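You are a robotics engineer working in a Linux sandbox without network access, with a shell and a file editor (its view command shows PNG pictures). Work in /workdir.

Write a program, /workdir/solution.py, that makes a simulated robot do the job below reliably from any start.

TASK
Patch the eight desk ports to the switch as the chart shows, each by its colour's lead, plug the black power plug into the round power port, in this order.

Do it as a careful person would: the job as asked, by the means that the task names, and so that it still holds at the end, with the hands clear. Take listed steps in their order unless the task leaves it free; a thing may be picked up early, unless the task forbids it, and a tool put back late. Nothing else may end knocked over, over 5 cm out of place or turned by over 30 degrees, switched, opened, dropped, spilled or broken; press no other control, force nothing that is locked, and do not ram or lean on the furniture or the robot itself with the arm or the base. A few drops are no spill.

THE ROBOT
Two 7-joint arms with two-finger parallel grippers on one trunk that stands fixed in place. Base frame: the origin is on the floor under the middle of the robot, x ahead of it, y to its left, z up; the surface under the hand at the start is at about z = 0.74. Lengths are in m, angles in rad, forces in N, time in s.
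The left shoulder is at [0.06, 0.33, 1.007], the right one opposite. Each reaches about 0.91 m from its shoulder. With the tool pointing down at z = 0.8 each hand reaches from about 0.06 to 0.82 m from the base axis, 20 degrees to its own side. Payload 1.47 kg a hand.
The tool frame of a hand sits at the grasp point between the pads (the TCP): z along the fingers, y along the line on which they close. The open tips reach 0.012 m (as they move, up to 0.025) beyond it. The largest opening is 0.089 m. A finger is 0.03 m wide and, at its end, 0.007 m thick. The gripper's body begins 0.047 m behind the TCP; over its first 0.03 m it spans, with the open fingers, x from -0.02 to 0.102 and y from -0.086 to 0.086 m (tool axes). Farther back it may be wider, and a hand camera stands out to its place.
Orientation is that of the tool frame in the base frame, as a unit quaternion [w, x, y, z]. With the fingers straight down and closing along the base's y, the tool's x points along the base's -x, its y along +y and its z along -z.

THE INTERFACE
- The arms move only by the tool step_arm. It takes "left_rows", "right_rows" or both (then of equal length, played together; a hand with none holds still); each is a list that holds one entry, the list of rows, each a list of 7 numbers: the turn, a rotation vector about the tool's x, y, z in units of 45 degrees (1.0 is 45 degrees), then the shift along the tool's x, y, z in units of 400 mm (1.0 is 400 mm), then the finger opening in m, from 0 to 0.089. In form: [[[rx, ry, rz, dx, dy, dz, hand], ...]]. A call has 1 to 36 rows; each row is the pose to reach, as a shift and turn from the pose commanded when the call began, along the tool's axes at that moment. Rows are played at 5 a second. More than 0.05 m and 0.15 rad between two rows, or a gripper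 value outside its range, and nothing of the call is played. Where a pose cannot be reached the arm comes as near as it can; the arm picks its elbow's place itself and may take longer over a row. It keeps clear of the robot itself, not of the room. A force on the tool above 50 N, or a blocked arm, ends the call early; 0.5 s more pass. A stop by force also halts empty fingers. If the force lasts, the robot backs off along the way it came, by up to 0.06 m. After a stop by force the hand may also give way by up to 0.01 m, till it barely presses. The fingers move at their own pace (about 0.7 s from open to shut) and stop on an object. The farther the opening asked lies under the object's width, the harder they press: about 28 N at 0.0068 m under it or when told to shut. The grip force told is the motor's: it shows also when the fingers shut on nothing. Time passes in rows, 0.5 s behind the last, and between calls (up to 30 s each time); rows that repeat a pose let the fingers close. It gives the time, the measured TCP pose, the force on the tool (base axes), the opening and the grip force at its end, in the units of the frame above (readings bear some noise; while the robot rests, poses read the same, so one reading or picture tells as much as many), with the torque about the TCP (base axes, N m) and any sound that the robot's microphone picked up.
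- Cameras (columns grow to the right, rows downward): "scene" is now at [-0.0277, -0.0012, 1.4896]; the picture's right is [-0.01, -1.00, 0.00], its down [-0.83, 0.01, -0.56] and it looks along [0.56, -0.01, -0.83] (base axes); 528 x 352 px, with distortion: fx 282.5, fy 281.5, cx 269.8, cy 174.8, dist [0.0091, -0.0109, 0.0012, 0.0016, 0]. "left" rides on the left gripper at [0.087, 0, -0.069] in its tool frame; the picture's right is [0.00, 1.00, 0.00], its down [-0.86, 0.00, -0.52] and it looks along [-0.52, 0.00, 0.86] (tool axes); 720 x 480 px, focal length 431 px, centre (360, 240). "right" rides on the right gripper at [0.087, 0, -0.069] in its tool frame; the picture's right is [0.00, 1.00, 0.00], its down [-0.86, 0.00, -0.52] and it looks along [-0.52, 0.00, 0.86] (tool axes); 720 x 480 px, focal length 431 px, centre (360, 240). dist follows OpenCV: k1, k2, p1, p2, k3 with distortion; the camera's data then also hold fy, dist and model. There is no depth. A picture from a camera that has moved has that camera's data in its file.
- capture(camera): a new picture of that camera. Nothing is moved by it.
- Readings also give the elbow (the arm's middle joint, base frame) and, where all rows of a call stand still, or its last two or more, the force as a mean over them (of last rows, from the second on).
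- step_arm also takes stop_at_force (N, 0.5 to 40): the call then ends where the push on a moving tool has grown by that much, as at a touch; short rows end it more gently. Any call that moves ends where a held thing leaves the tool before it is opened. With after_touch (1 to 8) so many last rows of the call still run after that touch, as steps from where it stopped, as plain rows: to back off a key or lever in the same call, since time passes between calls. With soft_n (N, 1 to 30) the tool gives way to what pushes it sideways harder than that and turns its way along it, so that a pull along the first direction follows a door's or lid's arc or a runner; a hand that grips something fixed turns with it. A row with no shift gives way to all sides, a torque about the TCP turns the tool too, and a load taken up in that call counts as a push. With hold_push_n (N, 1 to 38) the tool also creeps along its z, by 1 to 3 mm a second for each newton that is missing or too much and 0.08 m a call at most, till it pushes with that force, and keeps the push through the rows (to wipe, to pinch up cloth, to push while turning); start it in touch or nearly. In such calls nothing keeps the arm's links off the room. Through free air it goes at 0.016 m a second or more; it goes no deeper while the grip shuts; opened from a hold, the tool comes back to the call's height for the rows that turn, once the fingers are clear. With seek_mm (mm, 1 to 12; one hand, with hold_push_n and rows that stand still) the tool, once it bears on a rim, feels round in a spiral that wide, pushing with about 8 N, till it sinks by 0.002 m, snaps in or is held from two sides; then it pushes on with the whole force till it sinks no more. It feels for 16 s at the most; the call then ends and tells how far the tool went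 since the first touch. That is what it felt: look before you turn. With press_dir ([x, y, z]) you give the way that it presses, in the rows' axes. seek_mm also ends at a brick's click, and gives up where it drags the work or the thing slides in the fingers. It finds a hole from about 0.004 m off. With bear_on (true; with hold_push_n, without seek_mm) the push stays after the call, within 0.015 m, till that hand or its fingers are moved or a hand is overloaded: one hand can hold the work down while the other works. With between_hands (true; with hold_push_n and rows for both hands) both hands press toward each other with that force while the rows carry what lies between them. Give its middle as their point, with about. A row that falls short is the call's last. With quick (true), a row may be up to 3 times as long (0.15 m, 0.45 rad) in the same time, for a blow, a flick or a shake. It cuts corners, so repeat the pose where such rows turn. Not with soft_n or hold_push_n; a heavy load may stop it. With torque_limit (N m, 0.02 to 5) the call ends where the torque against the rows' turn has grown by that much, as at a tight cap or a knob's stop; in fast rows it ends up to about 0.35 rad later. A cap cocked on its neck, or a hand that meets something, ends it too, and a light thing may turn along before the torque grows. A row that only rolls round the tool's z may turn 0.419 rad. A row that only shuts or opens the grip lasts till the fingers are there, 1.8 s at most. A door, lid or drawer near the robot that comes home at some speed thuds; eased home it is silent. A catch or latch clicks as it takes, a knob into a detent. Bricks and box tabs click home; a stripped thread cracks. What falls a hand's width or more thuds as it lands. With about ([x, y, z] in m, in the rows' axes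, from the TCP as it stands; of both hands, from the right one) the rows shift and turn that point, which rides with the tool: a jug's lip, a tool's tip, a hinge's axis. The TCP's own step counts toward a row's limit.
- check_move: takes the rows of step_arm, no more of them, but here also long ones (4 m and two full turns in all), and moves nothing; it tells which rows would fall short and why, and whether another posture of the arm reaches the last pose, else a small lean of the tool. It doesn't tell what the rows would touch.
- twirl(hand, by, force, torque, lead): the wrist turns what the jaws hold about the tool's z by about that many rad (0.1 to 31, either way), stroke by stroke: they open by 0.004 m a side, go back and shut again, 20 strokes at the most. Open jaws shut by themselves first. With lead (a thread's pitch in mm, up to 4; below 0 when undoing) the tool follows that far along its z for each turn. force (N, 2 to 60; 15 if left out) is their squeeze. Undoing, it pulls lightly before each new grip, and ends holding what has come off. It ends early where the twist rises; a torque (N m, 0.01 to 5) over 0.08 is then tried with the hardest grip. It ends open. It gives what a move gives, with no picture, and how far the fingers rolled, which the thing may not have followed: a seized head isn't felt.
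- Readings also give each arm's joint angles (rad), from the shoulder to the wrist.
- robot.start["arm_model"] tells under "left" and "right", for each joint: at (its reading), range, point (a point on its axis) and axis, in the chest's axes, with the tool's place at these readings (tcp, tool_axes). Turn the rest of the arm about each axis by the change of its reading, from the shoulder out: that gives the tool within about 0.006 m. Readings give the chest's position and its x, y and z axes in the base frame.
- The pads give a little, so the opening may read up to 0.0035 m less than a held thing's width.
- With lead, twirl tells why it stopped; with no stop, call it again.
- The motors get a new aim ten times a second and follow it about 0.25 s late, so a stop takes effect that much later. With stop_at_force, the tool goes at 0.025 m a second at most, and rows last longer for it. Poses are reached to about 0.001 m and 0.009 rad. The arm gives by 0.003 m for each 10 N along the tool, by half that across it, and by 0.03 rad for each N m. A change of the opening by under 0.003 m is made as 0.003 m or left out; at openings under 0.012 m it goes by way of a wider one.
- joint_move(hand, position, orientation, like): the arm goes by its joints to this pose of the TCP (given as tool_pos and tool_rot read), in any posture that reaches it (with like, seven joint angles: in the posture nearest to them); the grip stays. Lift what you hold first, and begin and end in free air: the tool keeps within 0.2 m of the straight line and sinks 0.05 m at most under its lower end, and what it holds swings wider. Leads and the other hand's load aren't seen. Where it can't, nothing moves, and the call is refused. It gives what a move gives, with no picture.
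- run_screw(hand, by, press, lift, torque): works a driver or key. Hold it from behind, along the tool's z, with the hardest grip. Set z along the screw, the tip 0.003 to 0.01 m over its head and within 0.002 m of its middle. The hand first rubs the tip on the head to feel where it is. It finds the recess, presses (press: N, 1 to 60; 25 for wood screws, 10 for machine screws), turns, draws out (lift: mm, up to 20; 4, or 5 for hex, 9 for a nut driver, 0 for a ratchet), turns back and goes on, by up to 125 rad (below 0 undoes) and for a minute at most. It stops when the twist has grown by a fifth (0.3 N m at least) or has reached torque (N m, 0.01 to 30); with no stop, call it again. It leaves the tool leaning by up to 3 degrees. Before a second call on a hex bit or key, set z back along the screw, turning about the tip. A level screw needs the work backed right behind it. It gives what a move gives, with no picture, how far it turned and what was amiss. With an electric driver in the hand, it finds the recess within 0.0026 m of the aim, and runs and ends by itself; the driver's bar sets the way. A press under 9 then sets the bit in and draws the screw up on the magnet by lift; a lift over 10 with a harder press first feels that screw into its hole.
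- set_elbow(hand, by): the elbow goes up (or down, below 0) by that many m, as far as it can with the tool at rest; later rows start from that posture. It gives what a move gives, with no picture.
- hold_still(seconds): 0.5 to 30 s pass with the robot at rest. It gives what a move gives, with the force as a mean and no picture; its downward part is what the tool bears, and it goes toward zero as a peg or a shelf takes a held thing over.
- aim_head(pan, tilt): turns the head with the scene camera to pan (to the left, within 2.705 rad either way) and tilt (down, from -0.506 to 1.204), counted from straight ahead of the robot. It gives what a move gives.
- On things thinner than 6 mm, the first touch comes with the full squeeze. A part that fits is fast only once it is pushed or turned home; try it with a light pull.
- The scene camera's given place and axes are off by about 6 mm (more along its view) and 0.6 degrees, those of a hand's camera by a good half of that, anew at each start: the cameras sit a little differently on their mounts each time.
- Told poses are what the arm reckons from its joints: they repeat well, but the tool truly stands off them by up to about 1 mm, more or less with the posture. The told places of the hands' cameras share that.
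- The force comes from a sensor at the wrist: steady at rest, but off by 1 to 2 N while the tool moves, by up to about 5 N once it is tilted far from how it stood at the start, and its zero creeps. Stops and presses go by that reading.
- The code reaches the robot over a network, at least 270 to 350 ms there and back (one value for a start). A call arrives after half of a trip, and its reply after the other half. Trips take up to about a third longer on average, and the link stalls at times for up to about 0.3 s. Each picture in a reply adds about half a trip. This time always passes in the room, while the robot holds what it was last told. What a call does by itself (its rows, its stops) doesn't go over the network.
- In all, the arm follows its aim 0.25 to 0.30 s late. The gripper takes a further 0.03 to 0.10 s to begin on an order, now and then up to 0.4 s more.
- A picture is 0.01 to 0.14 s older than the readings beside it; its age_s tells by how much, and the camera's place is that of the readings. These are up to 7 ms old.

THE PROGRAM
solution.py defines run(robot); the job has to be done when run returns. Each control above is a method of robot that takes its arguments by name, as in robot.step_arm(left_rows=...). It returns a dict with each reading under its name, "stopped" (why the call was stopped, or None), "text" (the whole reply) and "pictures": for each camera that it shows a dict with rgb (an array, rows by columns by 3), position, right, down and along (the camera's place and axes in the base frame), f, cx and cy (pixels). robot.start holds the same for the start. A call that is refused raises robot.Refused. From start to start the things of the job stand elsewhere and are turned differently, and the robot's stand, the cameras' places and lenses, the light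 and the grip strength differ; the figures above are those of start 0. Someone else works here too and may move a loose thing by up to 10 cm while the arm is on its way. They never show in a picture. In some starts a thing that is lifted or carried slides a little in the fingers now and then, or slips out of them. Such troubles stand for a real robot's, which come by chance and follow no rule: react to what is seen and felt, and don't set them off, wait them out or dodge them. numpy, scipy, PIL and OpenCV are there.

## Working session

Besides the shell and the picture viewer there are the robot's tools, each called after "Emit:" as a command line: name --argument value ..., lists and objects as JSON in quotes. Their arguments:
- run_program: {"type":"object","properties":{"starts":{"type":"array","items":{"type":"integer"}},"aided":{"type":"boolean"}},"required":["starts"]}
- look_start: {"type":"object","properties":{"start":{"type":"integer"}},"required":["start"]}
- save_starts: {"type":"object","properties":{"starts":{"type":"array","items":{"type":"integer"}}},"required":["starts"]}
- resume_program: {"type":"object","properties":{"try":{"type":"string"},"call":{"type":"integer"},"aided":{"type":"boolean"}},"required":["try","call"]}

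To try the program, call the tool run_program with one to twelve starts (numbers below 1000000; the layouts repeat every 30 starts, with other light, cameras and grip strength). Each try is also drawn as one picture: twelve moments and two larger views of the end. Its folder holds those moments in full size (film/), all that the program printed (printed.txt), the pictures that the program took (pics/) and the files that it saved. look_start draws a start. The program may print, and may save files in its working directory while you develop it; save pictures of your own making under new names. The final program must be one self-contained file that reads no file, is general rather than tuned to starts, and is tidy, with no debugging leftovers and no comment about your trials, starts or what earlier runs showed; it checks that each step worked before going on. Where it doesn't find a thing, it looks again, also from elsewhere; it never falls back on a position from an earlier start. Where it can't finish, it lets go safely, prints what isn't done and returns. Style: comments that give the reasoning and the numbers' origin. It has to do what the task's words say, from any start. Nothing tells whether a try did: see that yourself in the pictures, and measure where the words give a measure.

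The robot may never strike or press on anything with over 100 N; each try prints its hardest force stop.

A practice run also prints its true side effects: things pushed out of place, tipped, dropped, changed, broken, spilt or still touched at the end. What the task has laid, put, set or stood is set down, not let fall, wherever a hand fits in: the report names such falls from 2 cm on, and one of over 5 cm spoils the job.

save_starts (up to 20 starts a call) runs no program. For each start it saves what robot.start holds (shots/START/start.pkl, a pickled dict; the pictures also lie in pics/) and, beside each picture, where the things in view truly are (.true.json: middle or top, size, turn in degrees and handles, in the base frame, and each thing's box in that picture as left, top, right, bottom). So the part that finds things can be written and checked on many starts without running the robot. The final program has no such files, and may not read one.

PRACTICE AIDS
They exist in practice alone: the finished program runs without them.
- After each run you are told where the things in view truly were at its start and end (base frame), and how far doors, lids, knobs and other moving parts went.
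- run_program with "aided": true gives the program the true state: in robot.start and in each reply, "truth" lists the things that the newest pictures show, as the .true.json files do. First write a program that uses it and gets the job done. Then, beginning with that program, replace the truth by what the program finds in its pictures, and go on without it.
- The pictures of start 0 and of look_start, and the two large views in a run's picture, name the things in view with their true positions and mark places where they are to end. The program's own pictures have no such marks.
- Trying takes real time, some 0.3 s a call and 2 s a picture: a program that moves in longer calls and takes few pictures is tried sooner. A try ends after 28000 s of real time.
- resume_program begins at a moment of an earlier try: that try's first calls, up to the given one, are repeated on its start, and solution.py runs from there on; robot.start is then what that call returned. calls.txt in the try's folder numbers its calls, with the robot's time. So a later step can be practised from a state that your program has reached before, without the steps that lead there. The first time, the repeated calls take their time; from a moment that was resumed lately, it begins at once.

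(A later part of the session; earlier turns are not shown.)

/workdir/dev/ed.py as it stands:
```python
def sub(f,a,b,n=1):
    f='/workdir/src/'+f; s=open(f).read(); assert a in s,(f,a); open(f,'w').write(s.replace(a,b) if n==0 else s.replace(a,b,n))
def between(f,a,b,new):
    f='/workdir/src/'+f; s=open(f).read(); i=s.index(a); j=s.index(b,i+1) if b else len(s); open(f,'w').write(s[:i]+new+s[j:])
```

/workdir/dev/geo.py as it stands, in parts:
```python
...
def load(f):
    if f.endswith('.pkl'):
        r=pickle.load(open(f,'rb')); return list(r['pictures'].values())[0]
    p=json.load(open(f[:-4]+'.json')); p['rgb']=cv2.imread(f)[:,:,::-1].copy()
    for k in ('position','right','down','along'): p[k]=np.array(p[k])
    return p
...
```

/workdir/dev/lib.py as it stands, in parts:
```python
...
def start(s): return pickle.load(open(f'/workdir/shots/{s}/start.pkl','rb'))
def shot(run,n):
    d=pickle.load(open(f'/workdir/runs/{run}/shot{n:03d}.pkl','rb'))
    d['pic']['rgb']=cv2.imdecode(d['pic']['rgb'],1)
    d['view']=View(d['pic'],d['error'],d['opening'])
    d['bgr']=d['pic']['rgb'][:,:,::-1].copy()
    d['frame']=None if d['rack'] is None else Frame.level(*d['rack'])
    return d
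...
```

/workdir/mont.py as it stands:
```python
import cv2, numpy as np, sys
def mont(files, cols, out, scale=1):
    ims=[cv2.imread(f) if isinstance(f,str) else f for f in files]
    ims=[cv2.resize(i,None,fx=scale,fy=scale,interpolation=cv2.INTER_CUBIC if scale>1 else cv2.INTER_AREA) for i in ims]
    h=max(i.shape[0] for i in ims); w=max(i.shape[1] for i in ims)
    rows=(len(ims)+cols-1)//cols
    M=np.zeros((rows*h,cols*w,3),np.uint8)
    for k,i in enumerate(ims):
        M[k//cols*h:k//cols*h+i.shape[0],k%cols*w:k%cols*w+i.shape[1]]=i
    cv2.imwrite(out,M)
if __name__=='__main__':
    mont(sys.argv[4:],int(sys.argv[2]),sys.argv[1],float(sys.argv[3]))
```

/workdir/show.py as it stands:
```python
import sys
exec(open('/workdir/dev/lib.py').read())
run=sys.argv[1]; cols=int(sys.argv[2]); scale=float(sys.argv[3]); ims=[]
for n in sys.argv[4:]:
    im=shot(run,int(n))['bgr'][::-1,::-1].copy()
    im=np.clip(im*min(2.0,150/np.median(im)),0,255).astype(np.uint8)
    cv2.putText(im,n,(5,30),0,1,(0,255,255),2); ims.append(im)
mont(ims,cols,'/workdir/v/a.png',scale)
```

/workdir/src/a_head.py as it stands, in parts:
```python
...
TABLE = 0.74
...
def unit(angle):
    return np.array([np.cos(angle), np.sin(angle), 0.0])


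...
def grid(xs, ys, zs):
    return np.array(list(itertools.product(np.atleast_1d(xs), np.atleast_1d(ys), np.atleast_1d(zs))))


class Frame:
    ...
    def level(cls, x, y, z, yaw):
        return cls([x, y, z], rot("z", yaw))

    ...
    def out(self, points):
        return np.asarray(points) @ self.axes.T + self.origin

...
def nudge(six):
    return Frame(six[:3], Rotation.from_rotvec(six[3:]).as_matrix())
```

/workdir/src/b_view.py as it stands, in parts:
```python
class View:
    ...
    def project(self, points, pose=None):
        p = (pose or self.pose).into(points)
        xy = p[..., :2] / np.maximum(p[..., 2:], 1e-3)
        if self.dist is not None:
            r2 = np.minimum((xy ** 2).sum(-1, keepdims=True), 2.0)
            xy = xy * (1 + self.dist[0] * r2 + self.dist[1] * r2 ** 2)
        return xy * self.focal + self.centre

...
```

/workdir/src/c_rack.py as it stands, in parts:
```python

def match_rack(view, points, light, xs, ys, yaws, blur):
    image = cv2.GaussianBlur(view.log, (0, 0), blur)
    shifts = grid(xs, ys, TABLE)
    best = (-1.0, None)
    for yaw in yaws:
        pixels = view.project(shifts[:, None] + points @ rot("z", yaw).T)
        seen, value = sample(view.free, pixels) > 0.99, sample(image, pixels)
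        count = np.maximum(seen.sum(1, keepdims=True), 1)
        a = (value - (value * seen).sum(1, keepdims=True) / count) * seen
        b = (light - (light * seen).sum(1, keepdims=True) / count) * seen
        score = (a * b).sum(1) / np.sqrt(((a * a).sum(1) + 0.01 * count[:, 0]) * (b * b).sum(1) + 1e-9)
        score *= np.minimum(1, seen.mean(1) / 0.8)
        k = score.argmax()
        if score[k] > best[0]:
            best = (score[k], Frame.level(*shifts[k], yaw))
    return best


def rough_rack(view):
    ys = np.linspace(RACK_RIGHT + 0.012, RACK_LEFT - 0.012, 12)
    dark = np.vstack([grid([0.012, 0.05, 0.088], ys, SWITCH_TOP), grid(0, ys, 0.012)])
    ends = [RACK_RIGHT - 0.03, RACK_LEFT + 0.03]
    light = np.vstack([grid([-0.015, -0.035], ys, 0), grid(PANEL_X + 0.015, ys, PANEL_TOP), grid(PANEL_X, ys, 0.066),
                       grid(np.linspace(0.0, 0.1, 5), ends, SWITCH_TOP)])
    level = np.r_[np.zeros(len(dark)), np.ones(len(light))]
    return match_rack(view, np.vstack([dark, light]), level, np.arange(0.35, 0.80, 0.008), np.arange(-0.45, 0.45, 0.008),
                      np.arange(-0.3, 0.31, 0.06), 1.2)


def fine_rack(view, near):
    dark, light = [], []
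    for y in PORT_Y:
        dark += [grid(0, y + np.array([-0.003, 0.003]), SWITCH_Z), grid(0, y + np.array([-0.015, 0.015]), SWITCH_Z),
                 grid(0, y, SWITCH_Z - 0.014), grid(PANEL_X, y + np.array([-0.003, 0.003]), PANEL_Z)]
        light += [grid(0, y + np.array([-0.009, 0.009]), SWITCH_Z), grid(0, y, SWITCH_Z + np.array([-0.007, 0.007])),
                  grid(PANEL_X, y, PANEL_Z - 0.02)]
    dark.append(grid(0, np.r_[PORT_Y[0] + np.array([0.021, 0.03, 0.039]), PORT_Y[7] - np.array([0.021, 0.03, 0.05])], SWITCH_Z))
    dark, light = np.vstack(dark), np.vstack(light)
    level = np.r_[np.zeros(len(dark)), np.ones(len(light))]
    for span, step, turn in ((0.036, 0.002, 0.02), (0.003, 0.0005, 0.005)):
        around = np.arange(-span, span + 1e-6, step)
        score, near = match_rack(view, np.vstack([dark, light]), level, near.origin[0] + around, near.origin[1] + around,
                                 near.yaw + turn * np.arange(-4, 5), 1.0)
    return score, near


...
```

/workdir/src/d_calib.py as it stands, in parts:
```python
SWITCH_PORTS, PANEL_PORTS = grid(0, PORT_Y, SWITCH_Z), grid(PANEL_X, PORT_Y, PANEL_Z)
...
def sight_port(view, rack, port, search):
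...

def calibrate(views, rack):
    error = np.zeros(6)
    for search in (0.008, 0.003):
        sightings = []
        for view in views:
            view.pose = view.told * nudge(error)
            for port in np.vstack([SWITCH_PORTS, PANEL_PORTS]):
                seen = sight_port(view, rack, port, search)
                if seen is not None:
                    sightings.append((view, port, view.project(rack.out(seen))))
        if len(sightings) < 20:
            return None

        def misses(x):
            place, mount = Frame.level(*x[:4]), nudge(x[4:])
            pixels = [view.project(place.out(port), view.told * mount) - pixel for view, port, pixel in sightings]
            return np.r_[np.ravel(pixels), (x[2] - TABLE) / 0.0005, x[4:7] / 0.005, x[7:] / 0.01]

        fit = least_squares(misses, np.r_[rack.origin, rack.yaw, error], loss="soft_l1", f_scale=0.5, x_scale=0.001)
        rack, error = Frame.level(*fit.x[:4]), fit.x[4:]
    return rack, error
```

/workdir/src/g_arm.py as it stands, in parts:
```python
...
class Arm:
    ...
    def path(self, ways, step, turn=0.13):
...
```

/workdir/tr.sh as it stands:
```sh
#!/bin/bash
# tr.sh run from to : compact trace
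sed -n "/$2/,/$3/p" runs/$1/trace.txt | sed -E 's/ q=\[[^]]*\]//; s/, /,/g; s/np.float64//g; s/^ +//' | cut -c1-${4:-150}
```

View /workdir/v/a.png

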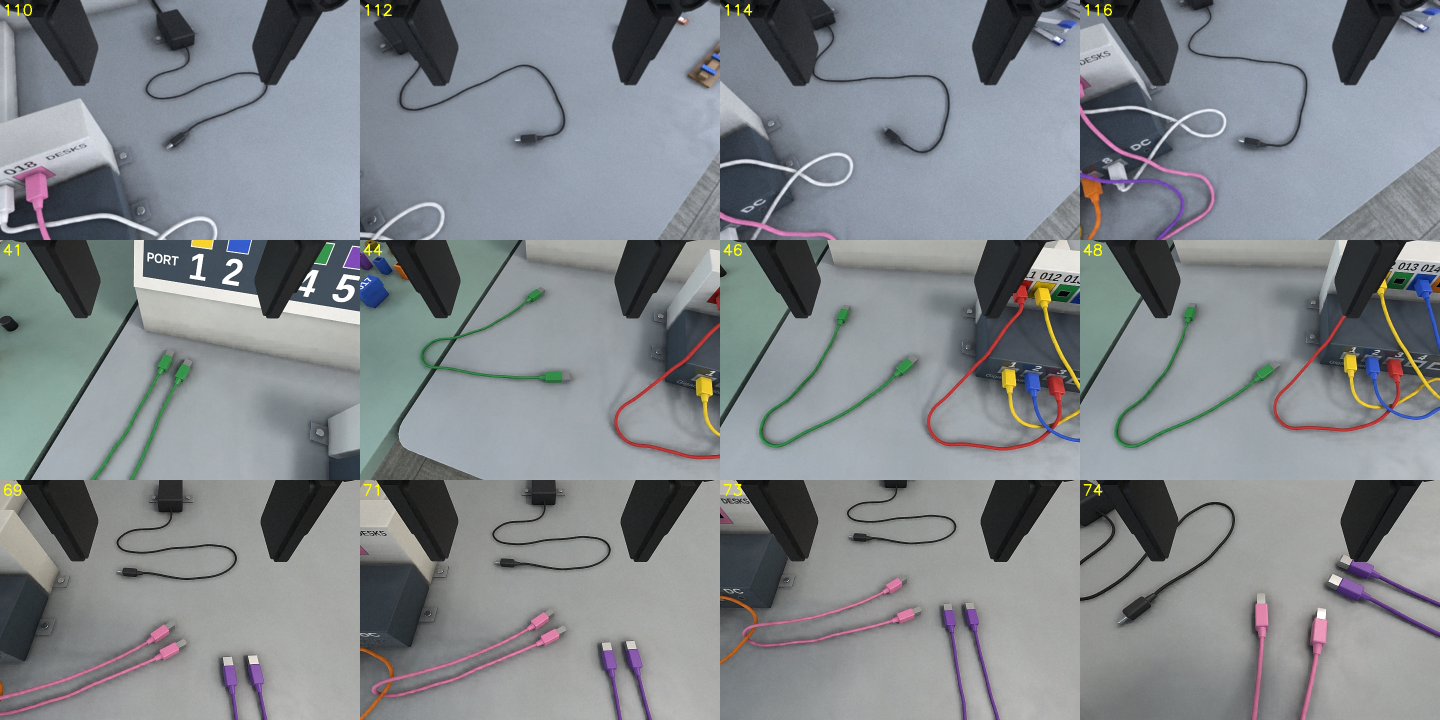

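```bash
cd /workdir && ./tr.sh 015_start36 "== purple 0" "== purple 1 78" 125 | grep -v "^shot" | cut -c1-125; python3 show.py 015_start36 4 0.5 80 82 83 84 86 88 89 92 && cp v/a.png v/b.png && python3 show.py 015_start35 4 0.5 41 44 45 46 47 48 23 85 && python3 -c "
import cv2,numpy as np
cv2.imwrite('v/a.png',np.vstack([cv2.imread('v/b.png'),cv2.imread('v/a.png')]))"
```

```text
== purple 0 673.6
r t=677.1 p=[-0.0616,-0.4689,0.2199,-0.2747,-0.0014,-0.0042] miss=0.3/0.004 F=[0.3,-0.4,-0.1] w=0.0883  
plug [-0.017 -0.467  0.   ] 0.21 0.88 0.0025
plug [-0.01  -0.499  0.   ] 0.21 0.88 0.0025
grip right [ 0.522 -0.355  0.767  0.212  0.     0.   ] cost 0.03 direct 
spot (array([-0.015,-0.405, 0.   ]),(-0.3))
r t=682.4 p=[-0.0285,-0.4687,0.1267,0.2125,0.002,-0.0002] miss=1.0/0.002 F=[0.1,-0.2,0.0] w=0.0883  
plug [-0.017 -0.467  0.   ] 0.21 0.88 0.0025
plug [-0.01  -0.499  0.   ] 0.23 0.89 0.0025
r t=684.8 p=[-0.0277,-0.468,0.0423,0.2105,0.0002,0.002] miss=1.5/0.002 F=[0.0,-0.3,0.1] w=0.0224  
r t=686.7 p=[-0.0278,-0.4693,0.0441,0.2105,0.0002,0.002] miss=1.1/0.002 F=[0.3,-0.4,-0.1] w=0.0224  
r t=688.5 p=[-0.0276,-0.4691,0.0278,0.2103,0.0002,0.002] miss=0.8/0.002 F=[0.2,-0.4,0.0] w=0.0224  
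r t=689.9 p=[-0.0278,-0.469,0.0271,0.2125,0.0002,0.002] miss=0.3/0.002 F=[-0.2,-0.5,0.3] w=0.0134  
r t=695.3 p=[-0.0467,-0.0745,0.0895,0.004,0.004,-0.0] miss=1.2/0.004 F=[0.3,-0.5,-0.1] w=0.0134  
r t=700.0 p=[-0.0426,-0.0168,0.0544,0.004,0.006,0.008] miss=5.0/0.008 F=[-0.3,-0.7,0.6] w=0.0134  
r t=701.0 p=[-0.0427,-0.017,0.0544,0.004,0.006,0.006] miss=5.2/0.006 F=[-0.3,-0.8,0.3] w=0.0134  
r t=703.1 p=[-0.0363,-0.0187,0.0545,-0.006,0.006,0.006] miss=8.7/0.008 F=[-0.8,-0.5,-0.1] w=0.0134  
r t=704.4 p=[-0.0346,-0.0199,0.0838,-0.006,0.006,0.008] miss=383.9/0.291 F=[-0.5,-0.3,-0.2] w=0.0134  
r t=708.3 p=[-0.035,-0.0191,0.0394,-0.0061,0.012,0.016] miss=12.3/0.008 F=[0.0,-0.9,2.7] w=0.0134  stopped in row 15 (right h
r t=709.6 p=[-0.0354,-0.0189,0.0394,-0.004,0.004,0.008] miss=0.4/0.008 F=[0.2,2.0,2.3] w=0.0218  
r t=711.1 p=[-0.0346,-0.0197,0.0683,-0.006,0.004,0.008] miss=1.3/0.008 F=[-0.4,-0.4,-0.5] w=0.0224  
== purple 0 711.1
r t=712.7 p=[-0.0342,-0.0203,0.0948,-0.014,0.0059,0.01] miss=398.1/0.093 F=[-0.1,-0.8,-0.5] w=0.089  
r t=714.0 p=[-0.0334,-0.022,0.1106,-0.014,0.0059,0.008] miss=165.7/0.002 F=[-0.3,-0.6,-0.7] w=0.089  
r t=719.3 p=[-0.28,-0.674,0.3103,-1.201,-0.0,0.0] miss=0.3/0.001 F=[0.0,-0.6,0.0] w=0.089  
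r t=722.3 p=[-0.0751,-0.3957,0.2197,-0.106,0.0042,-0.0038] miss=0.5/0.004 F=[0.1,-0.4,0.1] w=0.089  
plug [-0.079 -0.249  0.   ] -0.92 0.88 0.0025
grip right [ 0.464 -0.126  0.767 -0.921  0.     0.   ] cost 0.03 direct 
spot (array([-0.06,-0.3 , 0.  ]),(-0.3))
r t=726.1 p=[-0.086,-0.2388,0.1286,-0.9228,-0.0009,0.0018] miss=2.1/0.002 F=[0.4,-0.4,0.4] w=0.089  
plug [-0.079 -0.249  0.   ] -0.93 0.88 0.0025
r t=728.5 p=[-0.0865,-0.2393,0.0433,-0.9318,-0.0027,0.0009] miss=1.3/0.003 F=[0.1,-0.1,-0.1] w=0.0224  
r t=729.6 p=[-0.0854,-0.2405,0.0435,-0.9336,-0.0027,0.0009] miss=0.6/0.003 F=[0.1,-0.4,-0.1] w=0.0224  
r t=731.5 p=[-0.0849,-0.2401,0.0276,-0.9318,-0.0018,-0.0009] miss=0.9/0.002 F=[0.2,-0.5,-0.4] w=0.0224  
r t=732.8 p=[-0.0848,-0.2401,0.0274,-0.9318,-0.0018,-0.0009] miss=0.8/0.002 F=[-0.1,-0.4,-0.1] w=0.0134  
r t=737.4 p=[-0.045,-0.0747,0.0901,0.002,-0.006,0.006] miss=1.4/0.006 F=[0.1,-0.6,-0.3] w=0.0134  
r t=741.0 p=[-0.0371,-0.0147,0.0541,0.002,-0.008,0.004] miss=0.6/0.006 F=[-0.5,-1.1,0.3] w=0.0134  
r t=743.1 p=[-0.0297,-0.0147,0.0539,0.004,-0.01,0.006] miss=1.6/0.008 F=[-2.7,0.5,-1.7] w=0.0134  
probe 0 0 [-2.2  1.6 -2. ]
r t=744.8 p=[-0.0213,-0.0145,0.0541,0.004,-0.02,0.0] miss=5.7/0.018 F=[-11.2,-3.9,1.9] w=0.0134 snap 
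r t=745.8 p=[-0.0214,-0.0146,0.0538,0.004,-0.008,0.006] miss=0.5/0.006 F=[-0.4,0.2,-2.7] w=0.0134  
r t=747.1 p=[-0.0214,-0.0147,0.0552,0.004,-0.01,-0.004] miss=1.3/0.008 F=[-1.4,-1.5,0.0] w=0.0182  
r t=748.6 p=[-0.0214,-0.0147,0.0853,0.004,-0.008,-0.002] miss=1.4/0.006 F=[-0.3,-0.5,-0.3] w=0.0182  
== purple 1 748.6
r t=751.7 p=[-0.1299,-0.2489,0.2188,-0.006,0.004,0.006] miss=1.5/0.006 F=[-0.2,-0.3,-0.2] w=0.089  
r t=754.4 p=[-0.1304,-0.2403,0.2195,0.004,0.002,-0.004] miss=0.8/0.004 F=[-0.2,-0.5,-0.3] w=0.089  
r t=757.7 p=[0.0506,-0.27,0.2198,0.004,-0.002,0.006] miss=0.6/0.006 F=[-0.1,-0.4,-0.1] w=0.089  
r t=761.3 p=[-0.1097,-0.0289,0.2191,-0.004,0.0,-0.004] miss=1.4/0.004 F=[0.3,-0.8,-0.4] w=0.089  
grip left [0.374 0.064 0.765 0.603 0.    0.   ] cost 4.32  cable
spot None
r t=764.3 p=[-0.1181,-0.0385,0.2599,-0.006,0.0,-0.004] miss=0.4/0.002 F=[-0.1,-0.5,-0.2] w=0.089  
r t=767.2 p=[-0.2796,-0.6737,0.3101,-1.2026,-0.0011,0.0016] miss=0.7/0.003 F=[0.0,-0.5,-0.1] w=0.089  
l t=771.5 p=[-0.1752,-0.0511,0.1255,0.603,0.0013,-0.0025] miss=1.6/0.003 F=[0.2,0.9,0.2] w=0.089  
l t=775.4 p=[-0.174,-0.0517,0.0413,0.5074,-0.0014,0.0024] miss=0.8/0.002 F=[0.3,1.0,0.2] w=0.0157  
l t=777.3 p=[-0.1743,-0.052,0.0256,0.5074,-0.0014,0.0024] miss=0.8/0.002 F=[0.2,0.9,0.2] w=0.0157  
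l t=778.6 p=[-0.1743,-0.0518,0.0256,0.5074,-0.0014,0.0024] miss=0.9/0.002 F=[0.0,0.9,0.2] w=0.0029  
l t=782.1 p=[-0.1019,-0.152,0.0412,0.5301,0.0105,0.0158] miss=15.9/0.023 F=[7.3,19.1,1.0] w=0.0029  
l t=783.8 p=[-0.1008,-0.1521,0.0286,0.532,0.0144,0.0147] miss=16.8/0.025 F=[6.4,21.0,5.9] w=0.0029  
l t=786.7 p=[-0.0971,-0.1466,0.032,0.5383,0.0199,0.0194] miss=24.0/0.031 F=[0.2,1.1,0.3] w=0.016  
l t=788.2 p=[-0.1107,-0.1641,0.0561,0.5137,0.0015,0.0058] miss=23.0/0.025 F=[0.3,1.0,-0.1] w=0.0157  
== purple 1 788.2
```

View /workdir/v/a.png

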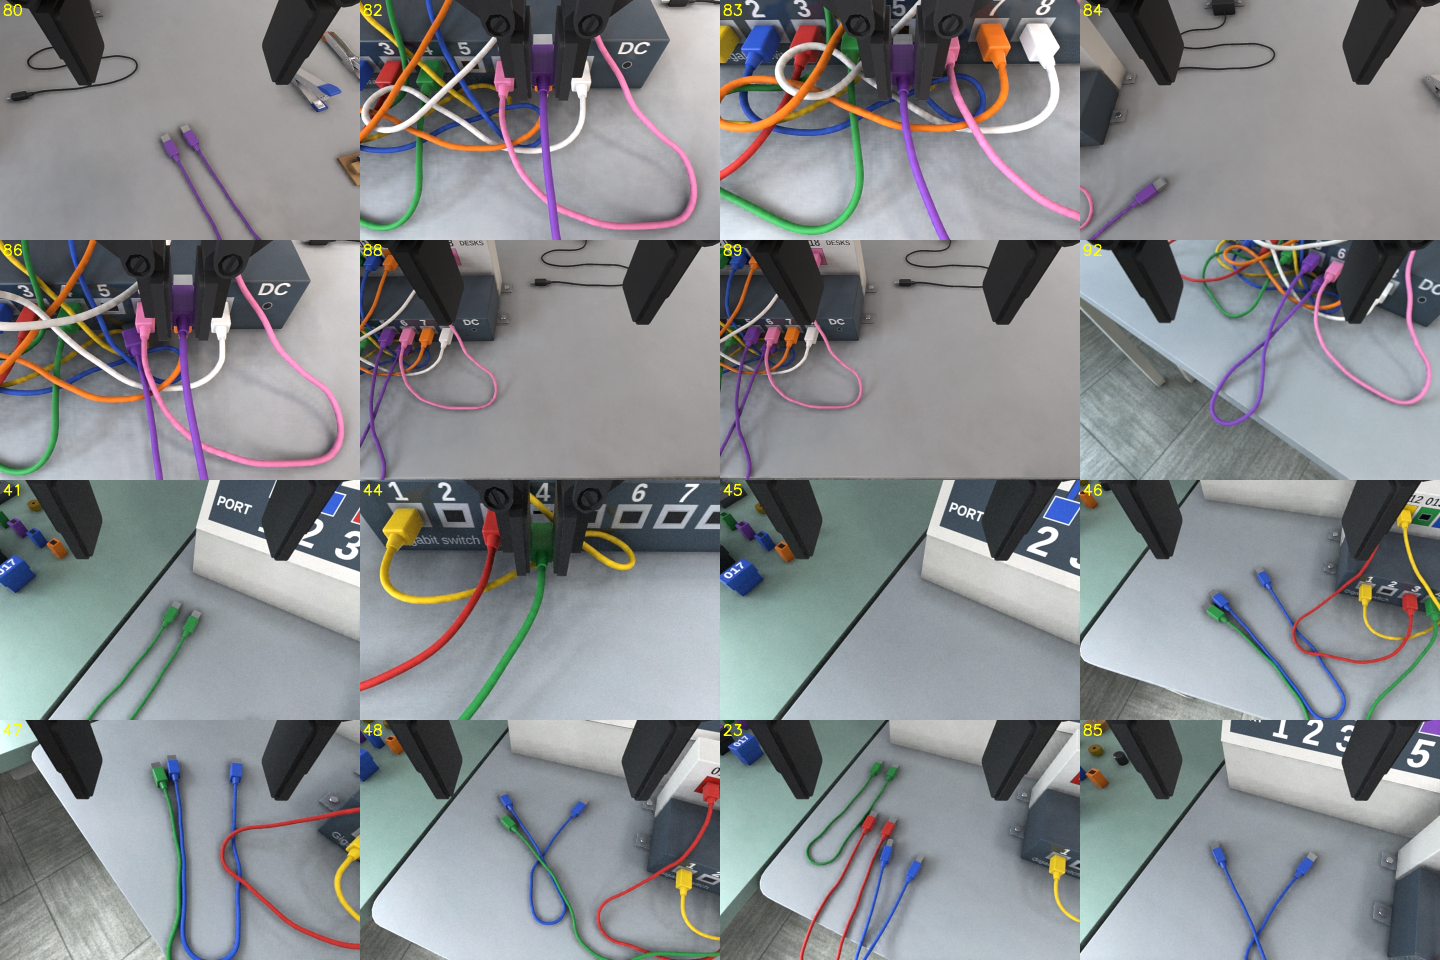

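```bash
cd /workdir && q(){ sed -n "/$2/,/$3/p" runs/$1/trace.txt | grep " t=" | sed -E 's/ F=\[[^]]*\]//; s/ w=[0-9.]+//; s/, /,/g; s/^ +//' | cut -c1-140; }; q 015_start36 "== purple 0 67" "== purple 1" | head -20; python3 - <<'E'
import pickle,numpy as np
s=pickle.load(open('shots/0/start.pkl','rb'))
for h in ('left','right'):
    m=s['arm_model'][h]
    print(h,{k:v for k,v in m.items() if k!='joints'} if isinstance(m,dict) else '')
    for j in m['joints']: print('  ',j)
E
```

```text
r t=677.1 p=[-0.0616,-0.4689,0.2199,-0.2747,-0.0014,-0.0042] miss=0.3/0.004 q=[-0.36,-0.13,0.29,2.2,0.04,1.07,-2.95]  
r t=682.4 p=[-0.0285,-0.4687,0.1267,0.2125,0.002,-0.0002] miss=1.0/0.002 q=[1.74,-0.88,-1.58,2.14,-0.97,1.21,-2.72]  
r t=684.8 p=[-0.0277,-0.468,0.0423,0.2105,0.0002,0.002] miss=1.5/0.002 q=[1.85,-0.96,-1.8,2.18,-1.14,1.07,-2.65]  
r t=686.7 p=[-0.0278,-0.4693,0.0441,0.2105,0.0002,0.002] miss=1.1/0.002 q=[1.85,-0.96,-1.8,2.18,-1.14,1.07,-2.66]  
r t=688.5 p=[-0.0276,-0.4691,0.0278,0.2103,0.0002,0.002] miss=0.8/0.002 q=[1.87,-0.97,-1.84,2.18,-1.17,1.04,-2.64]  
r t=689.9 p=[-0.0278,-0.469,0.0271,0.2125,0.0002,0.002] miss=0.3/0.002 q=[1.87,-0.98,-1.84,2.18,-1.17,1.04,-2.64]  
r t=695.3 p=[-0.0467,-0.0745,0.0895,0.004,0.004,-0.0] miss=1.2/0.004 q=[2.94,-0.95,-1.95,1.7,-0.96,1.19,-1.89]  
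r t=700.0 p=[-0.0426,-0.0168,0.0544,0.004,0.006,0.008] miss=5.0/0.008 q=[3.06,-1.52,-1.53,1.48,-1.53,1.6,-1.75]  
r t=701.0 p=[-0.0427,-0.017,0.0544,0.004,0.006,0.006] miss=5.2/0.006 q=[3.06,-1.49,-1.57,1.48,-1.5,1.58,-1.75]  
r t=703.1 p=[-0.0363,-0.0187,0.0545,-0.006,0.006,0.006] miss=8.7/0.008 q=[3.06,-1.52,-1.54,1.46,-1.53,1.61,-1.76]  
r t=704.4 p=[-0.0346,-0.0199,0.0838,-0.006,0.006,0.008] miss=383.9/0.291 q=[3.06,-1.38,-1.61,1.44,-1.38,1.55,-1.78]  
r t=708.3 p=[-0.035,-0.0191,0.0394,-0.0061,0.012,0.016] miss=12.3/0.008 q=[3.05,-1.43,-1.67,1.48,-1.43,1.47,-1.76]  stopped in row 15 (right
r t=709.6 p=[-0.0354,-0.0189,0.0394,-0.004,0.004,0.008] miss=0.4/0.008 q=[3.06,-1.43,-1.67,1.46,-1.42,1.48,-1.77]  
r t=711.1 p=[-0.0346,-0.0197,0.0683,-0.006,0.004,0.008] miss=1.3/0.008 q=[3.06,-1.39,-1.64,1.45,-1.39,1.52,-1.77]  
r t=712.7 p=[-0.0342,-0.0203,0.0948,-0.014,0.0059,0.01] miss=398.1/0.093 q=[3.06,-1.35,-1.61,1.44,-1.35,1.55,-1.77]  
r t=714.0 p=[-0.0334,-0.022,0.1106,-0.014,0.0059,0.008] miss=165.7/0.002 q=[3.06,-1.31,-1.62,1.43,-1.31,1.55,-1.78]  
r t=719.3 p=[-0.28,-0.674,0.3103,-1.201,-0.0,0.0] miss=0.3/0.001 q=[-0.71,-0.58,-0.09,2.32,-0.05,1.4,-2.72]  
r t=722.3 p=[-0.0751,-0.3957,0.2197,-0.106,0.0042,-0.0038] miss=0.5/0.004 q=[-0.2,-0.18,0.31,2.24,0.06,1.06,-2.96]  
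r t=726.1 p=[-0.086,-0.2388,0.1286,-0.9228,-0.0009,0.0018] miss=2.1/0.002 q=[-0.06,0.09,0.54,2.25,-0.06,0.81,-1.7]  
r t=728.5 p=[-0.0865,-0.2393,0.0433,-0.9318,-0.0027,0.0009] miss=1.3/0.003 q=[-0.08,0.3,0.54,2.3,-0.27,0.59,-1.54]  
left {'at': [0.65973, -0.36844, -0.26861, 2.12284, -0.09687, 1.3748, -2.71364], 'range': [[-3.05433, 3.05433], [-2.02458, 2.05949], [-3.05433, 3.05433], [-0.05236, 3.15905], [-3.05433, 3.05433], [-1.65806, 3.10669], [-3.05433, 3.05433]], 'point': [[0.06, 0.33, 0.0], [0.06, 0.33, 0.0], [-0.0234, 0.3947, 0.2733], [0.0225, 0.3767, 0.2916], [0.345, 0.2381, 0.3009], [0.345, 0.2381, 0.3009], [0.4142, 0.2065, 0.204]], 'axis': [[0.0, 0.0, -1.0], [0.6129, 0.7902, 0.0], [0.2845, -0.2207, -0.9329], [0.3953, 0.9136, -0.0955], [-0.8928, 0.4066, 0.1937], [0.4143, 0.9101, -0.0007], [-0.0007, 0.0011, 1.0]], 'slides': [False, False, False, False, False, False, False], 'tcp': [0.4143, 0.2064, 0.0542], 'tool_axes': [[-1.0, -0.0008, -0.0007], [-0.0008, 1.0, -0.0011], [0.0007, -0.0011, -1.0]]}Traceback (most recent call last):
  File "<stdin>", line 6, in <module>
KeyError: 'joints'
```

```bash
cd /workdir && ./tr.sh 015_start33 "== green 0 2[67]" "== green 0 3[5-9]" 115 | grep -vE "^(shot|plug|spot)" | sed -n '4,11p;28,45p'; ./tr.sh 015_start34 "== blue 1 13" "== blue 1 1[5-9]" 115 | grep -vE "^(shot|plug|spot)" | sed -n 3,16p; ./tr.sh 015_start39 "== pink 1 72" "== pink 1 7[5-9]" 115 | grep -vE "^(shot|plug|spot)" | sed -n 3,16p; python3 show.py 015_start33 4 0.5 38 39 40 44 && cp v/a.png v/b.png && python3 show.py 015_start34 4 0.5 22 23 24 28 && cp v/a.png v/c.png && python3 show.py 015_start39 4 0.5 91 92 93 99 && python3 -c "
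import cv2,numpy as np
cv2.imwrite('v/a.png',np.vstack([cv2.imread('v/b.png'),cv2.imread('v/c.png'),cv2.imread('v/a.png')]))"
```

```text
l t=276.2 p=[0.1418,0.3662,0.128,0.1523,0.0862,-0.0006] miss=0.6/0.006 F=[0.0,-0.4,-0.3] w=0.0889  
l t=278.7 p=[0.1422,0.3665,0.0453,0.1503,0.0863,-0.0005] miss=1.8/0.006 F=[0.3,-0.2,-0.5] w=0.0229  
l t=279.8 p=[0.1414,0.3662,0.0433,0.1523,0.0763,0.0002] miss=0.6/0.004 F=[0.3,-0.2,-0.1] w=0.0229  
l t=281.8 p=[0.1418,0.3661,0.0295,0.1502,0.0784,0.0021] miss=1.7/0.003 F=[0.4,-0.2,2.6] w=0.0229  
l t=283.1 p=[0.1411,0.3657,0.0286,0.1502,0.0806,0.004] miss=0.8/0.004 F=[1.0,-0.6,2.4] w=0.0135  
l t=288.4 p=[-0.0481,0.0742,0.0894,0.0039,0.076,0.0039] miss=1.1/0.005 F=[0.6,-0.4,-0.2] w=0.0135  
l t=292.3 p=[-0.0425,0.0147,0.0532,0.0038,0.0741,0.0059] miss=3.0/0.007 F=[-2.9,0.7,0.4] w=0.0135  
l t=293.4 p=[-0.0409,0.0159,0.0544,0.004,0.076,-0.0002] miss=1.3/0.005 F=[-4.4,0.9,0.9] w=0.0135  
l t=310.9 p=[-0.0358,0.0176,0.0505,0.0059,0.0641,0.0038] miss=6.1/0.017 F=[-13.7,2.9,1.6] w=0.0135  
probe 0 -0.0025 [-11.7   2.9   1. ]
l t=312.0 p=[-0.0387,0.0166,0.0531,0.0061,0.08,-0.0022] miss=2.2/0.003 F=[-1.2,1.2,0.0] w=0.0135  
l t=313.8 p=[-0.0468,0.0152,0.0913,0.0042,0.082,-0.0042] miss=1.8/0.004 F=[0.1,-0.4,-0.2] w=0.0135  
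l t=318.6 p=[0.1259,0.3109,0.0438,0.2994,0.0849,-0.0007] miss=3.3/0.005 F=[0.5,-0.1,-0.1] w=0.0135  
l t=320.4 p=[0.1253,0.3108,0.0286,0.2994,0.0868,-0.001] miss=2.7/0.006 F=[0.2,-0.3,-0.2] w=0.0135  
l t=321.7 p=[0.1252,0.3108,0.0287,0.2994,0.0868,-0.001] miss=2.6/0.006 F=[0.1,-0.1,0.0] w=0.0224  
l t=323.2 p=[0.1253,0.3113,0.0588,0.2994,0.0868,-0.001] miss=2.8/0.006 F=[0.4,-0.3,-0.4] w=0.0224  
== green 0 323.2
l t=325.5 p=[0.0779,0.2885,0.2207,0.4293,-0.0004,-0.002] miss=1.7/0.006 F=[0.4,-0.2,-0.3] w=0.0889  
grip left [0.676 0.474 0.767 0.813 0.    0.   ] cost 0.03 direct 
l t=328.7 p=[0.1267,0.3089,0.1267,0.8145,-0.001,0.0026] miss=1.2/0.003 F=[0.7,-0.6,-0.1] w=0.0889  
l t=331.0 p=[0.1264,0.309,0.0426,0.836,-0.0,0.0] miss=1.7/0.003 F=[0.5,-0.1,0.0] w=0.0231  
l t=332.2 p=[0.1276,0.3088,0.0429,0.836,-0.0,0.0] miss=1.0/0.003 F=[0.6,-0.3,0.0] w=0.0231  
l t=334.1 p=[0.1277,0.3079,0.0264,0.836,-0.0,0.0] miss=0.6/0.003 F=[0.3,-0.1,-0.1] w=0.0231  
l t=335.9 p=[0.1278,0.3082,0.0267,0.836,-0.0,0.0] miss=0.5/0.003 F=[0.2,-0.1,0.2] w=0.0135  
l t=340.9 p=[-0.0443,0.0742,0.0884,0.006,-0.002,0.002] miss=1.6/0.003 F=[0.3,-0.5,-0.2] w=0.0135  
l t=344.6 p=[-0.0369,0.0149,0.0526,0.006,-0.002,0.002] miss=1.0/0.003 F=[0.0,0.2,-0.2] w=0.0135  
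grip left [0.573 0.092 0.768 0.996 0.15  0.   ] cost 0.47 direct 
l t=145.8 p=[0.0741,0.2758,0.1285,0.9977,0.1449,-0.006] miss=1.3/0.006 F=[-0.2,-0.1,0.4] w=0.0889  
l t=148.0 p=[0.0728,0.2745,0.0442,1.0367,0.1436,0.0011] miss=1.9/0.006 F=[-0.2,-0.1,-0.1] w=0.0227  
l t=149.1 p=[0.0725,0.2775,0.0444,1.0385,0.1524,0.0005] miss=1.2/0.002 F=[-0.2,-0.2,0.2] w=0.0227  
l t=151.0 p=[0.0725,0.2774,0.0286,1.0384,0.1507,0.0015] miss=1.1/0.002 F=[0.0,0.0,0.1] w=0.0227  
l t=152.3 p=[0.0723,0.2775,0.0286,1.0384,0.1507,0.0015] miss=1.2/0.002 F=[0.0,0.2,0.1] w=0.0137  
l t=157.6 p=[0.0564,0.0156,0.1428,-0.0,0.1562,0.0] miss=0.7/0.005 F=[-0.3,0.2,-0.3] w=0.0137  
l t=160.1 p=[0.0639,0.0162,0.1082,-0.0,0.1562,0.0] miss=1.2/0.005 F=[-0.2,0.0,-0.2] w=0.0137  
l t=161.2 p=[0.0646,0.015,0.108,-0.0082,0.1462,0.0026] miss=0.4/0.005 F=[-0.4,0.3,0.0] w=0.0137  
l t=163.2 p=[0.0716,0.0137,0.1078,-0.0102,0.1442,0.0027] miss=2.5/0.007 F=[-3.9,1.1,0.6] w=0.0137  
probe 0 0 [-3.5  0.8  0.6]
l t=164.9 p=[0.0722,0.0135,0.108,-0.0111,0.12,0.0187] miss=14.1/0.031 F=[-28.4,13.7,6.6] w=0.0137  
l t=166.1 p=[0.074,0.0138,0.1064,-0.0149,0.112,0.0149] miss=18.2/0.039 F=[-30.5,11.5,3.2] w=0.0137  
l t=167.4 p=[0.0763,0.014,0.1053,-0.0188,0.1039,0.015] miss=21.9/0.047 F=[-32.3,8.7,-0.3] w=0.0137  
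grip left [ 0.577 -0.049  0.767 -0.693  0.     0.   ] cost 0.03 direct 
l t=735.7 p=[-0.0226,-0.2629,0.1264,-0.6916,-0.0044,0.0005] miss=0.7/0.004 F=[-0.8,-0.5,-0.2] w=0.0887  
l t=738.0 p=[-0.0223,-0.2639,0.0432,-0.6726,-0.0019,-0.0007] miss=0.9/0.002 F=[0.1,-0.1,-0.8] w=0.0227  
l t=739.1 p=[-0.0228,-0.2616,0.042,-0.6726,-0.0019,-0.0007] miss=1.8/0.002 F=[-0.1,0.2,-0.2] w=0.0227  
l t=741.0 p=[-0.0225,-0.2619,0.0264,-0.6726,-0.0007,0.0019] miss=1.4/0.002 F=[-0.2,0.0,-0.4] w=0.0227  
l t=742.5 p=[-0.0227,-0.2619,0.0264,-0.6726,-0.0019,-0.0007] miss=1.4/0.002 F=[-0.3,0.0,-0.2] w=0.0135  
l t=747.0 p=[0.0577,-0.1036,0.141,-0.004,0.0,-0.002] miss=1.4/0.004 F=[-0.4,-0.1,-0.2] w=0.0135  
l t=749.7 p=[0.0657,-0.1039,0.1055,-0.004,-0.002,-0.002] miss=1.2/0.004 F=[-0.4,0.0,-0.3] w=0.0135  
l t=750.8 p=[0.066,-0.1042,0.1058,0.006,-0.004,0.006] miss=0.8/0.006 F=[-0.7,0.0,-0.3] w=0.0135  
l t=753.0 p=[0.0731,-0.1051,0.104,0.006,-0.008,0.004] miss=3.2/0.006 F=[-6.2,1.1,-0.6] w=0.0135  
probe 0 0 [-5.5  1.1 -0.3]
l t=754.7 p=[0.0766,-0.1046,0.1024,0.0022,-0.036,0.01] miss=12.3/0.034 F=[-28.4,8.0,2.5] w=0.0135  
l t=756.0 p=[0.0784,-0.1047,0.1017,0.0002,-0.046,0.01] miss=16.0/0.044 F=[-32.6,6.6,1.9] w=0.0135  
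l t=757.3 p=[0.0894,-0.1046,0.1047,0.0,-0.018,0.004] miss=10.1/0.016 F=[-19.3,1.2,-1.5] w=0.0135  
```

View /workdir/v/a.png

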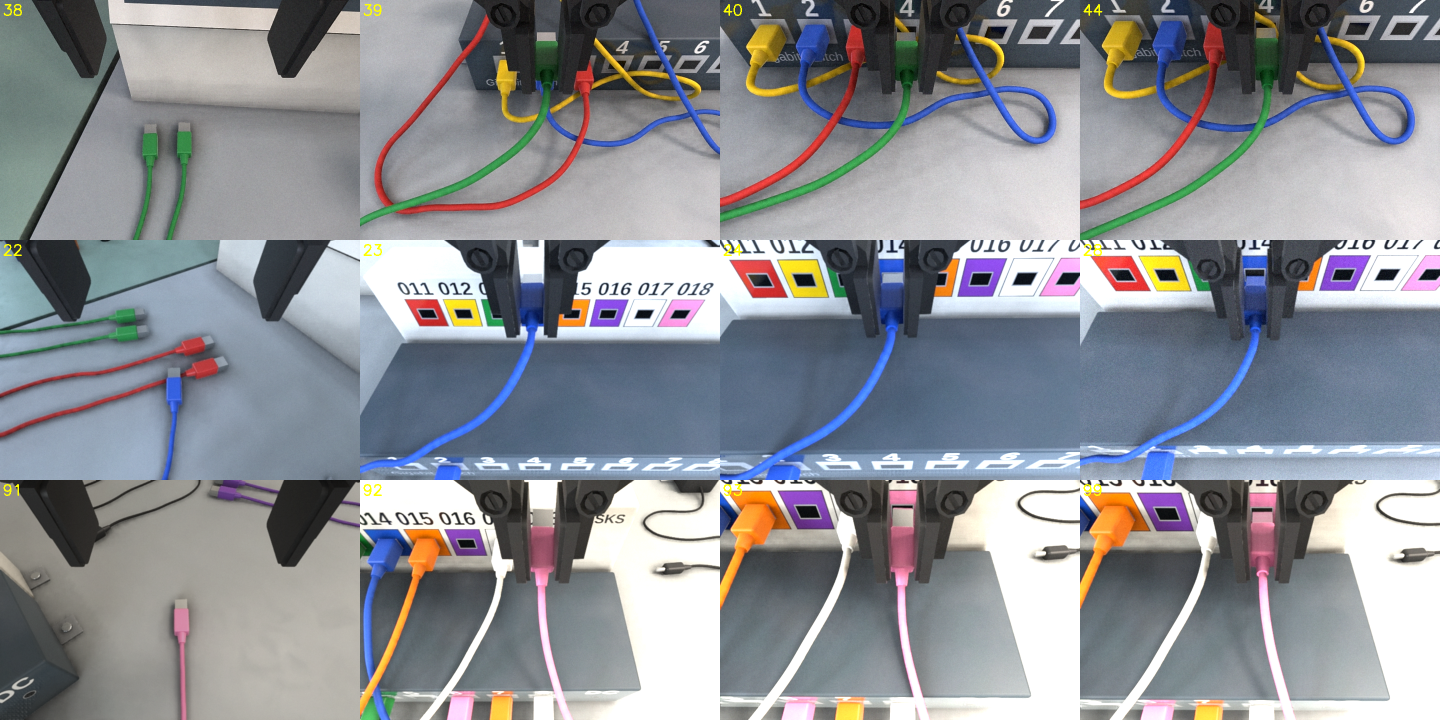

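```bash
cd /workdir && cp -r src dev/src_v1 && python3 - <<'E'
exec(open('dev/ed.py').read())
sub('a_head.py','return np.array([np.cos(angle), np.sin(angle), 0.0])','return np.stack([np.cos(angle), np.sin(angle), np.zeros_like(angle)], -1)')
# rack matching with a height search
sub('c_rack.py','def match_rack(view, points, light, xs, ys, yaws, blur):','def match_model(view, points, light, shifts, yaws, blur):')
sub('c_rack.py','    shifts = grid(xs, ys, TABLE)\n','')
between('c_rack.py','    return match_rack(view, np.vstack([dark, light]), level, np.arange(0.35','\n\ndef fine','''    shifts = grid(np.arange(0.35, 0.80, 0.008), np.arange(-0.45, 0.45, 0.008), TABLE)
    return match_model(view, np.vstack([dark, light]), level, shifts, np.arange(-0.3, 0.31, 0.06), 1.2)
''')
between('c_rack.py','    for span, step, turn in ((0.036','    return score, near','''    for span, rise, step, turn in ((0.036, 0.012, 0.003, 0.025), (0.004, 0.004, 0.001, 0.006)):
        around = np.arange(-span, span + 1e-6, step)
        shifts = near.origin + grid(around, around, np.arange(-rise, rise + 1e-6, step))
        score, near = match_model(view, np.vstack([dark, light]), level, shifts, near.yaw + turn * np.arange(-3, 4), 1.2)
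''')
between('c_rack.py','        score, near = match_rack(view, np.vstack([dark, light]), level, near.origin[0] + around, near.origin[1] + around,\n                                 near.yaw + turn * np.arange(-3, 4), 1.0)','    return score, near','''        score, near = match_model(view, np.vstack([dark, light]), level, near.origin + grid(around, around, 0),
                                  near.yaw + turn * np.arange(-3, 4), 1.0)
''')
between('d_calib.py','def calibrate',None,'''def calibrate(views, rack):
    error = np.zeros(6)
    for count, search in [(k + 1, 0.012) for k in range(len(views))] + [(len(views), 0.003)]:
        sightings = []
        for view in views[:count]:
            view.pose = view.told * nudge(error)
            for port in np.vstack([SWITCH_PORTS, PANEL_PORTS]):
                seen = sight_port(view, rack, port, search)
                if seen is not None:
                    sightings.append((view, port, view.project(rack.out(seen))))
        if len(sightings) < 5 * count:
            return None

        def misses(x):
            place, mount = Frame.level(*x[:4]), nudge(x[4:])
            pixels = [view.project(place.out(port), view.told * mount) - pixel for view, port, pixel in sightings]
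            return np.r_[np.ravel(pixels), (x[2] - TABLE) / 0.0005, x[4:7] / 0.005, x[7:] / 0.01]

        fit = least_squares(misses, np.r_[rack.origin, rack.yaw, error], loss="soft_l1", f_scale=0.5, x_scale=0.001)
        rack, error = Frame.level(*fit.x[:4]), fit.x[4:]
    for view in views:
        view.pose = view.told * nudge(error)
    score, again = fine_rack(views[0], rack)
    return (rack, error) if score > 0.7 and np.linalg.norm(again.origin - rack.origin) < 0.01 else None
''')
E
cat > dev/t11.py <<'E'
exec(open('dev/lib.py').read())
import os
for run in sorted(glob.glob('runs/015_*')+glob.glob('runs/014_*')):
    run=os.path.basename(run); s=int(run.split('start')[1])
    rough=rough_rack(View(start(s%30)['pictures']['scene']))[1]
    sh=[shot(run,n) for n in range(11)]
    for h in ('right','left'):
        vs=[View(d['pic'],opening=d['opening']) for d in sh if d['hand']==h and d['rack'] is None]
        old=[d for d in sh if d['hand']==h and d['rack'] is not None][0]
        t=time.time(); sc,r=fine_rack(vs[0],rough); c=calibrate(vs,r)
        print(run,h,len(vs),round(sc,2),r.origin, c and (np.r_[c[0].origin,c[0].yaw]-old['rack'], round(fine_rack(vs[0],c[0])[0],2)),round(time.time()-t,1))
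E
python3 dev/t11.py
```

```text
014_start30 right 4 0.85 [0.546 0.064 0.744] (array([-0.,  0., -0., -0.]), np.float64(0.84)) 4.3
014_start30 left 4 0.83 [0.558 0.064 0.736] (array([-0., -0., -0., -0.]), np.float64(0.83)) 4.3
014_start31 right 4 0.86 [0.609 0.015 0.73 ] (array([ 0.,  0., -0.,  0.]), np.float64(0.84)) 4.2
014_start31 left 4 0.84 [0.603 0.013 0.736] (array([ 0.,  0., -0.,  0.]), np.float64(0.86)) 4.2
014_start32 right 4 0.87 [0.553 0.067 0.73 ] (array([-0., -0.,  0., -0.]), np.float64(0.86)) 4.2
014_start32 left 4 0.83 [0.553 0.064 0.738] (array([-0., -0., -0., -0.]), np.float64(0.83)) 3.9
014_start33 right 4 0.83 [0.547 0.166 0.74 ] (array([-0., -0.,  0., -0.]), np.float64(0.82)) 4.0
014_start33 left 4 0.84 [0.545 0.161 0.744] (array([-0.,  0.,  0., -0.]), np.float64(0.84)) 4.1
015_start33 right 4 0.82 [0.547 0.166 0.74 ] (array([-0., -0.,  0.,  0.]), np.float64(0.82)) 4.1
015_start33 left 4 0.84 [0.546 0.161 0.744] (array([ 0.,  0., -0.,  0.]), np.float64(0.86)) 4.1
015_start34 right 4 0.9 [ 0.499 -0.183  0.74 ] (array([-0., -0.,  0.,  0.]), np.float64(0.89)) 4.0
015_start34 left 4 0.9 [ 0.502 -0.181  0.736] (array([ 0.    , -0.0003, -0.0001,  0.0014]), np.float64(0.89)) 4.1
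015_start35 right 4 0.83 [0.55  0.112 0.741] (array([ 0.,  0., -0.,  0.]), np.float64(0.83)) 4.1
015_start35 left 4 0.87 [0.555 0.116 0.734] (array([ 0., -0., -0., -0.]), np.float64(0.87)) 4.3
015_start36 right 4 0.88 [0.543 0.111 0.74 ] (array([0., 0., 0., 0.]), np.float64(0.84)) 4.2
015_start36 left 4 0.91 [0.558 0.114 0.733] (array([ 0., -0.,  0., -0.]), np.float64(0.9)) 4.3
015_start37 right 4 0.83 [0.603 0.118 0.739] (array([-0., -0., -0.,  0.]), np.float64(0.82)) 4.1
015_start37 left 4 0.86 [0.607 0.115 0.735] (array([-0.    ,  0.03  ,  0.    ,  0.0002]), np.float64(0.87)) 4.3
015_start38 right 4 0.87 [0.493 0.014 0.746] (array([-0.,  0., -0.,  0.]), np.float64(0.84)) 4.3
015_start38 left 4 0.87 [0.492 0.014 0.744] (array([-0.,  0.,  0.,  0.]), np.float64(0.86)) 4.3
015_start39 right 4 0.85 [0.601 0.212 0.734] (array([-0., -0., -0., -0.]), np.float64(0.87)) 4.1
015_start39 left 4 0.9 [0.588 0.213 0.742] (array([-0., -0.,  0., -0.]), np.float64(0.88)) 4.2
015_start40 right 4 0.86 [0.602 0.064 0.747] (array([-0., -0., -0.,  0.]), np.float64(0.86)) 4.0
015_start40 left 4 0.88 [0.598 0.067 0.743] (array([-0.,  0., -0.,  0.]), np.float64(0.83)) 4.0
```

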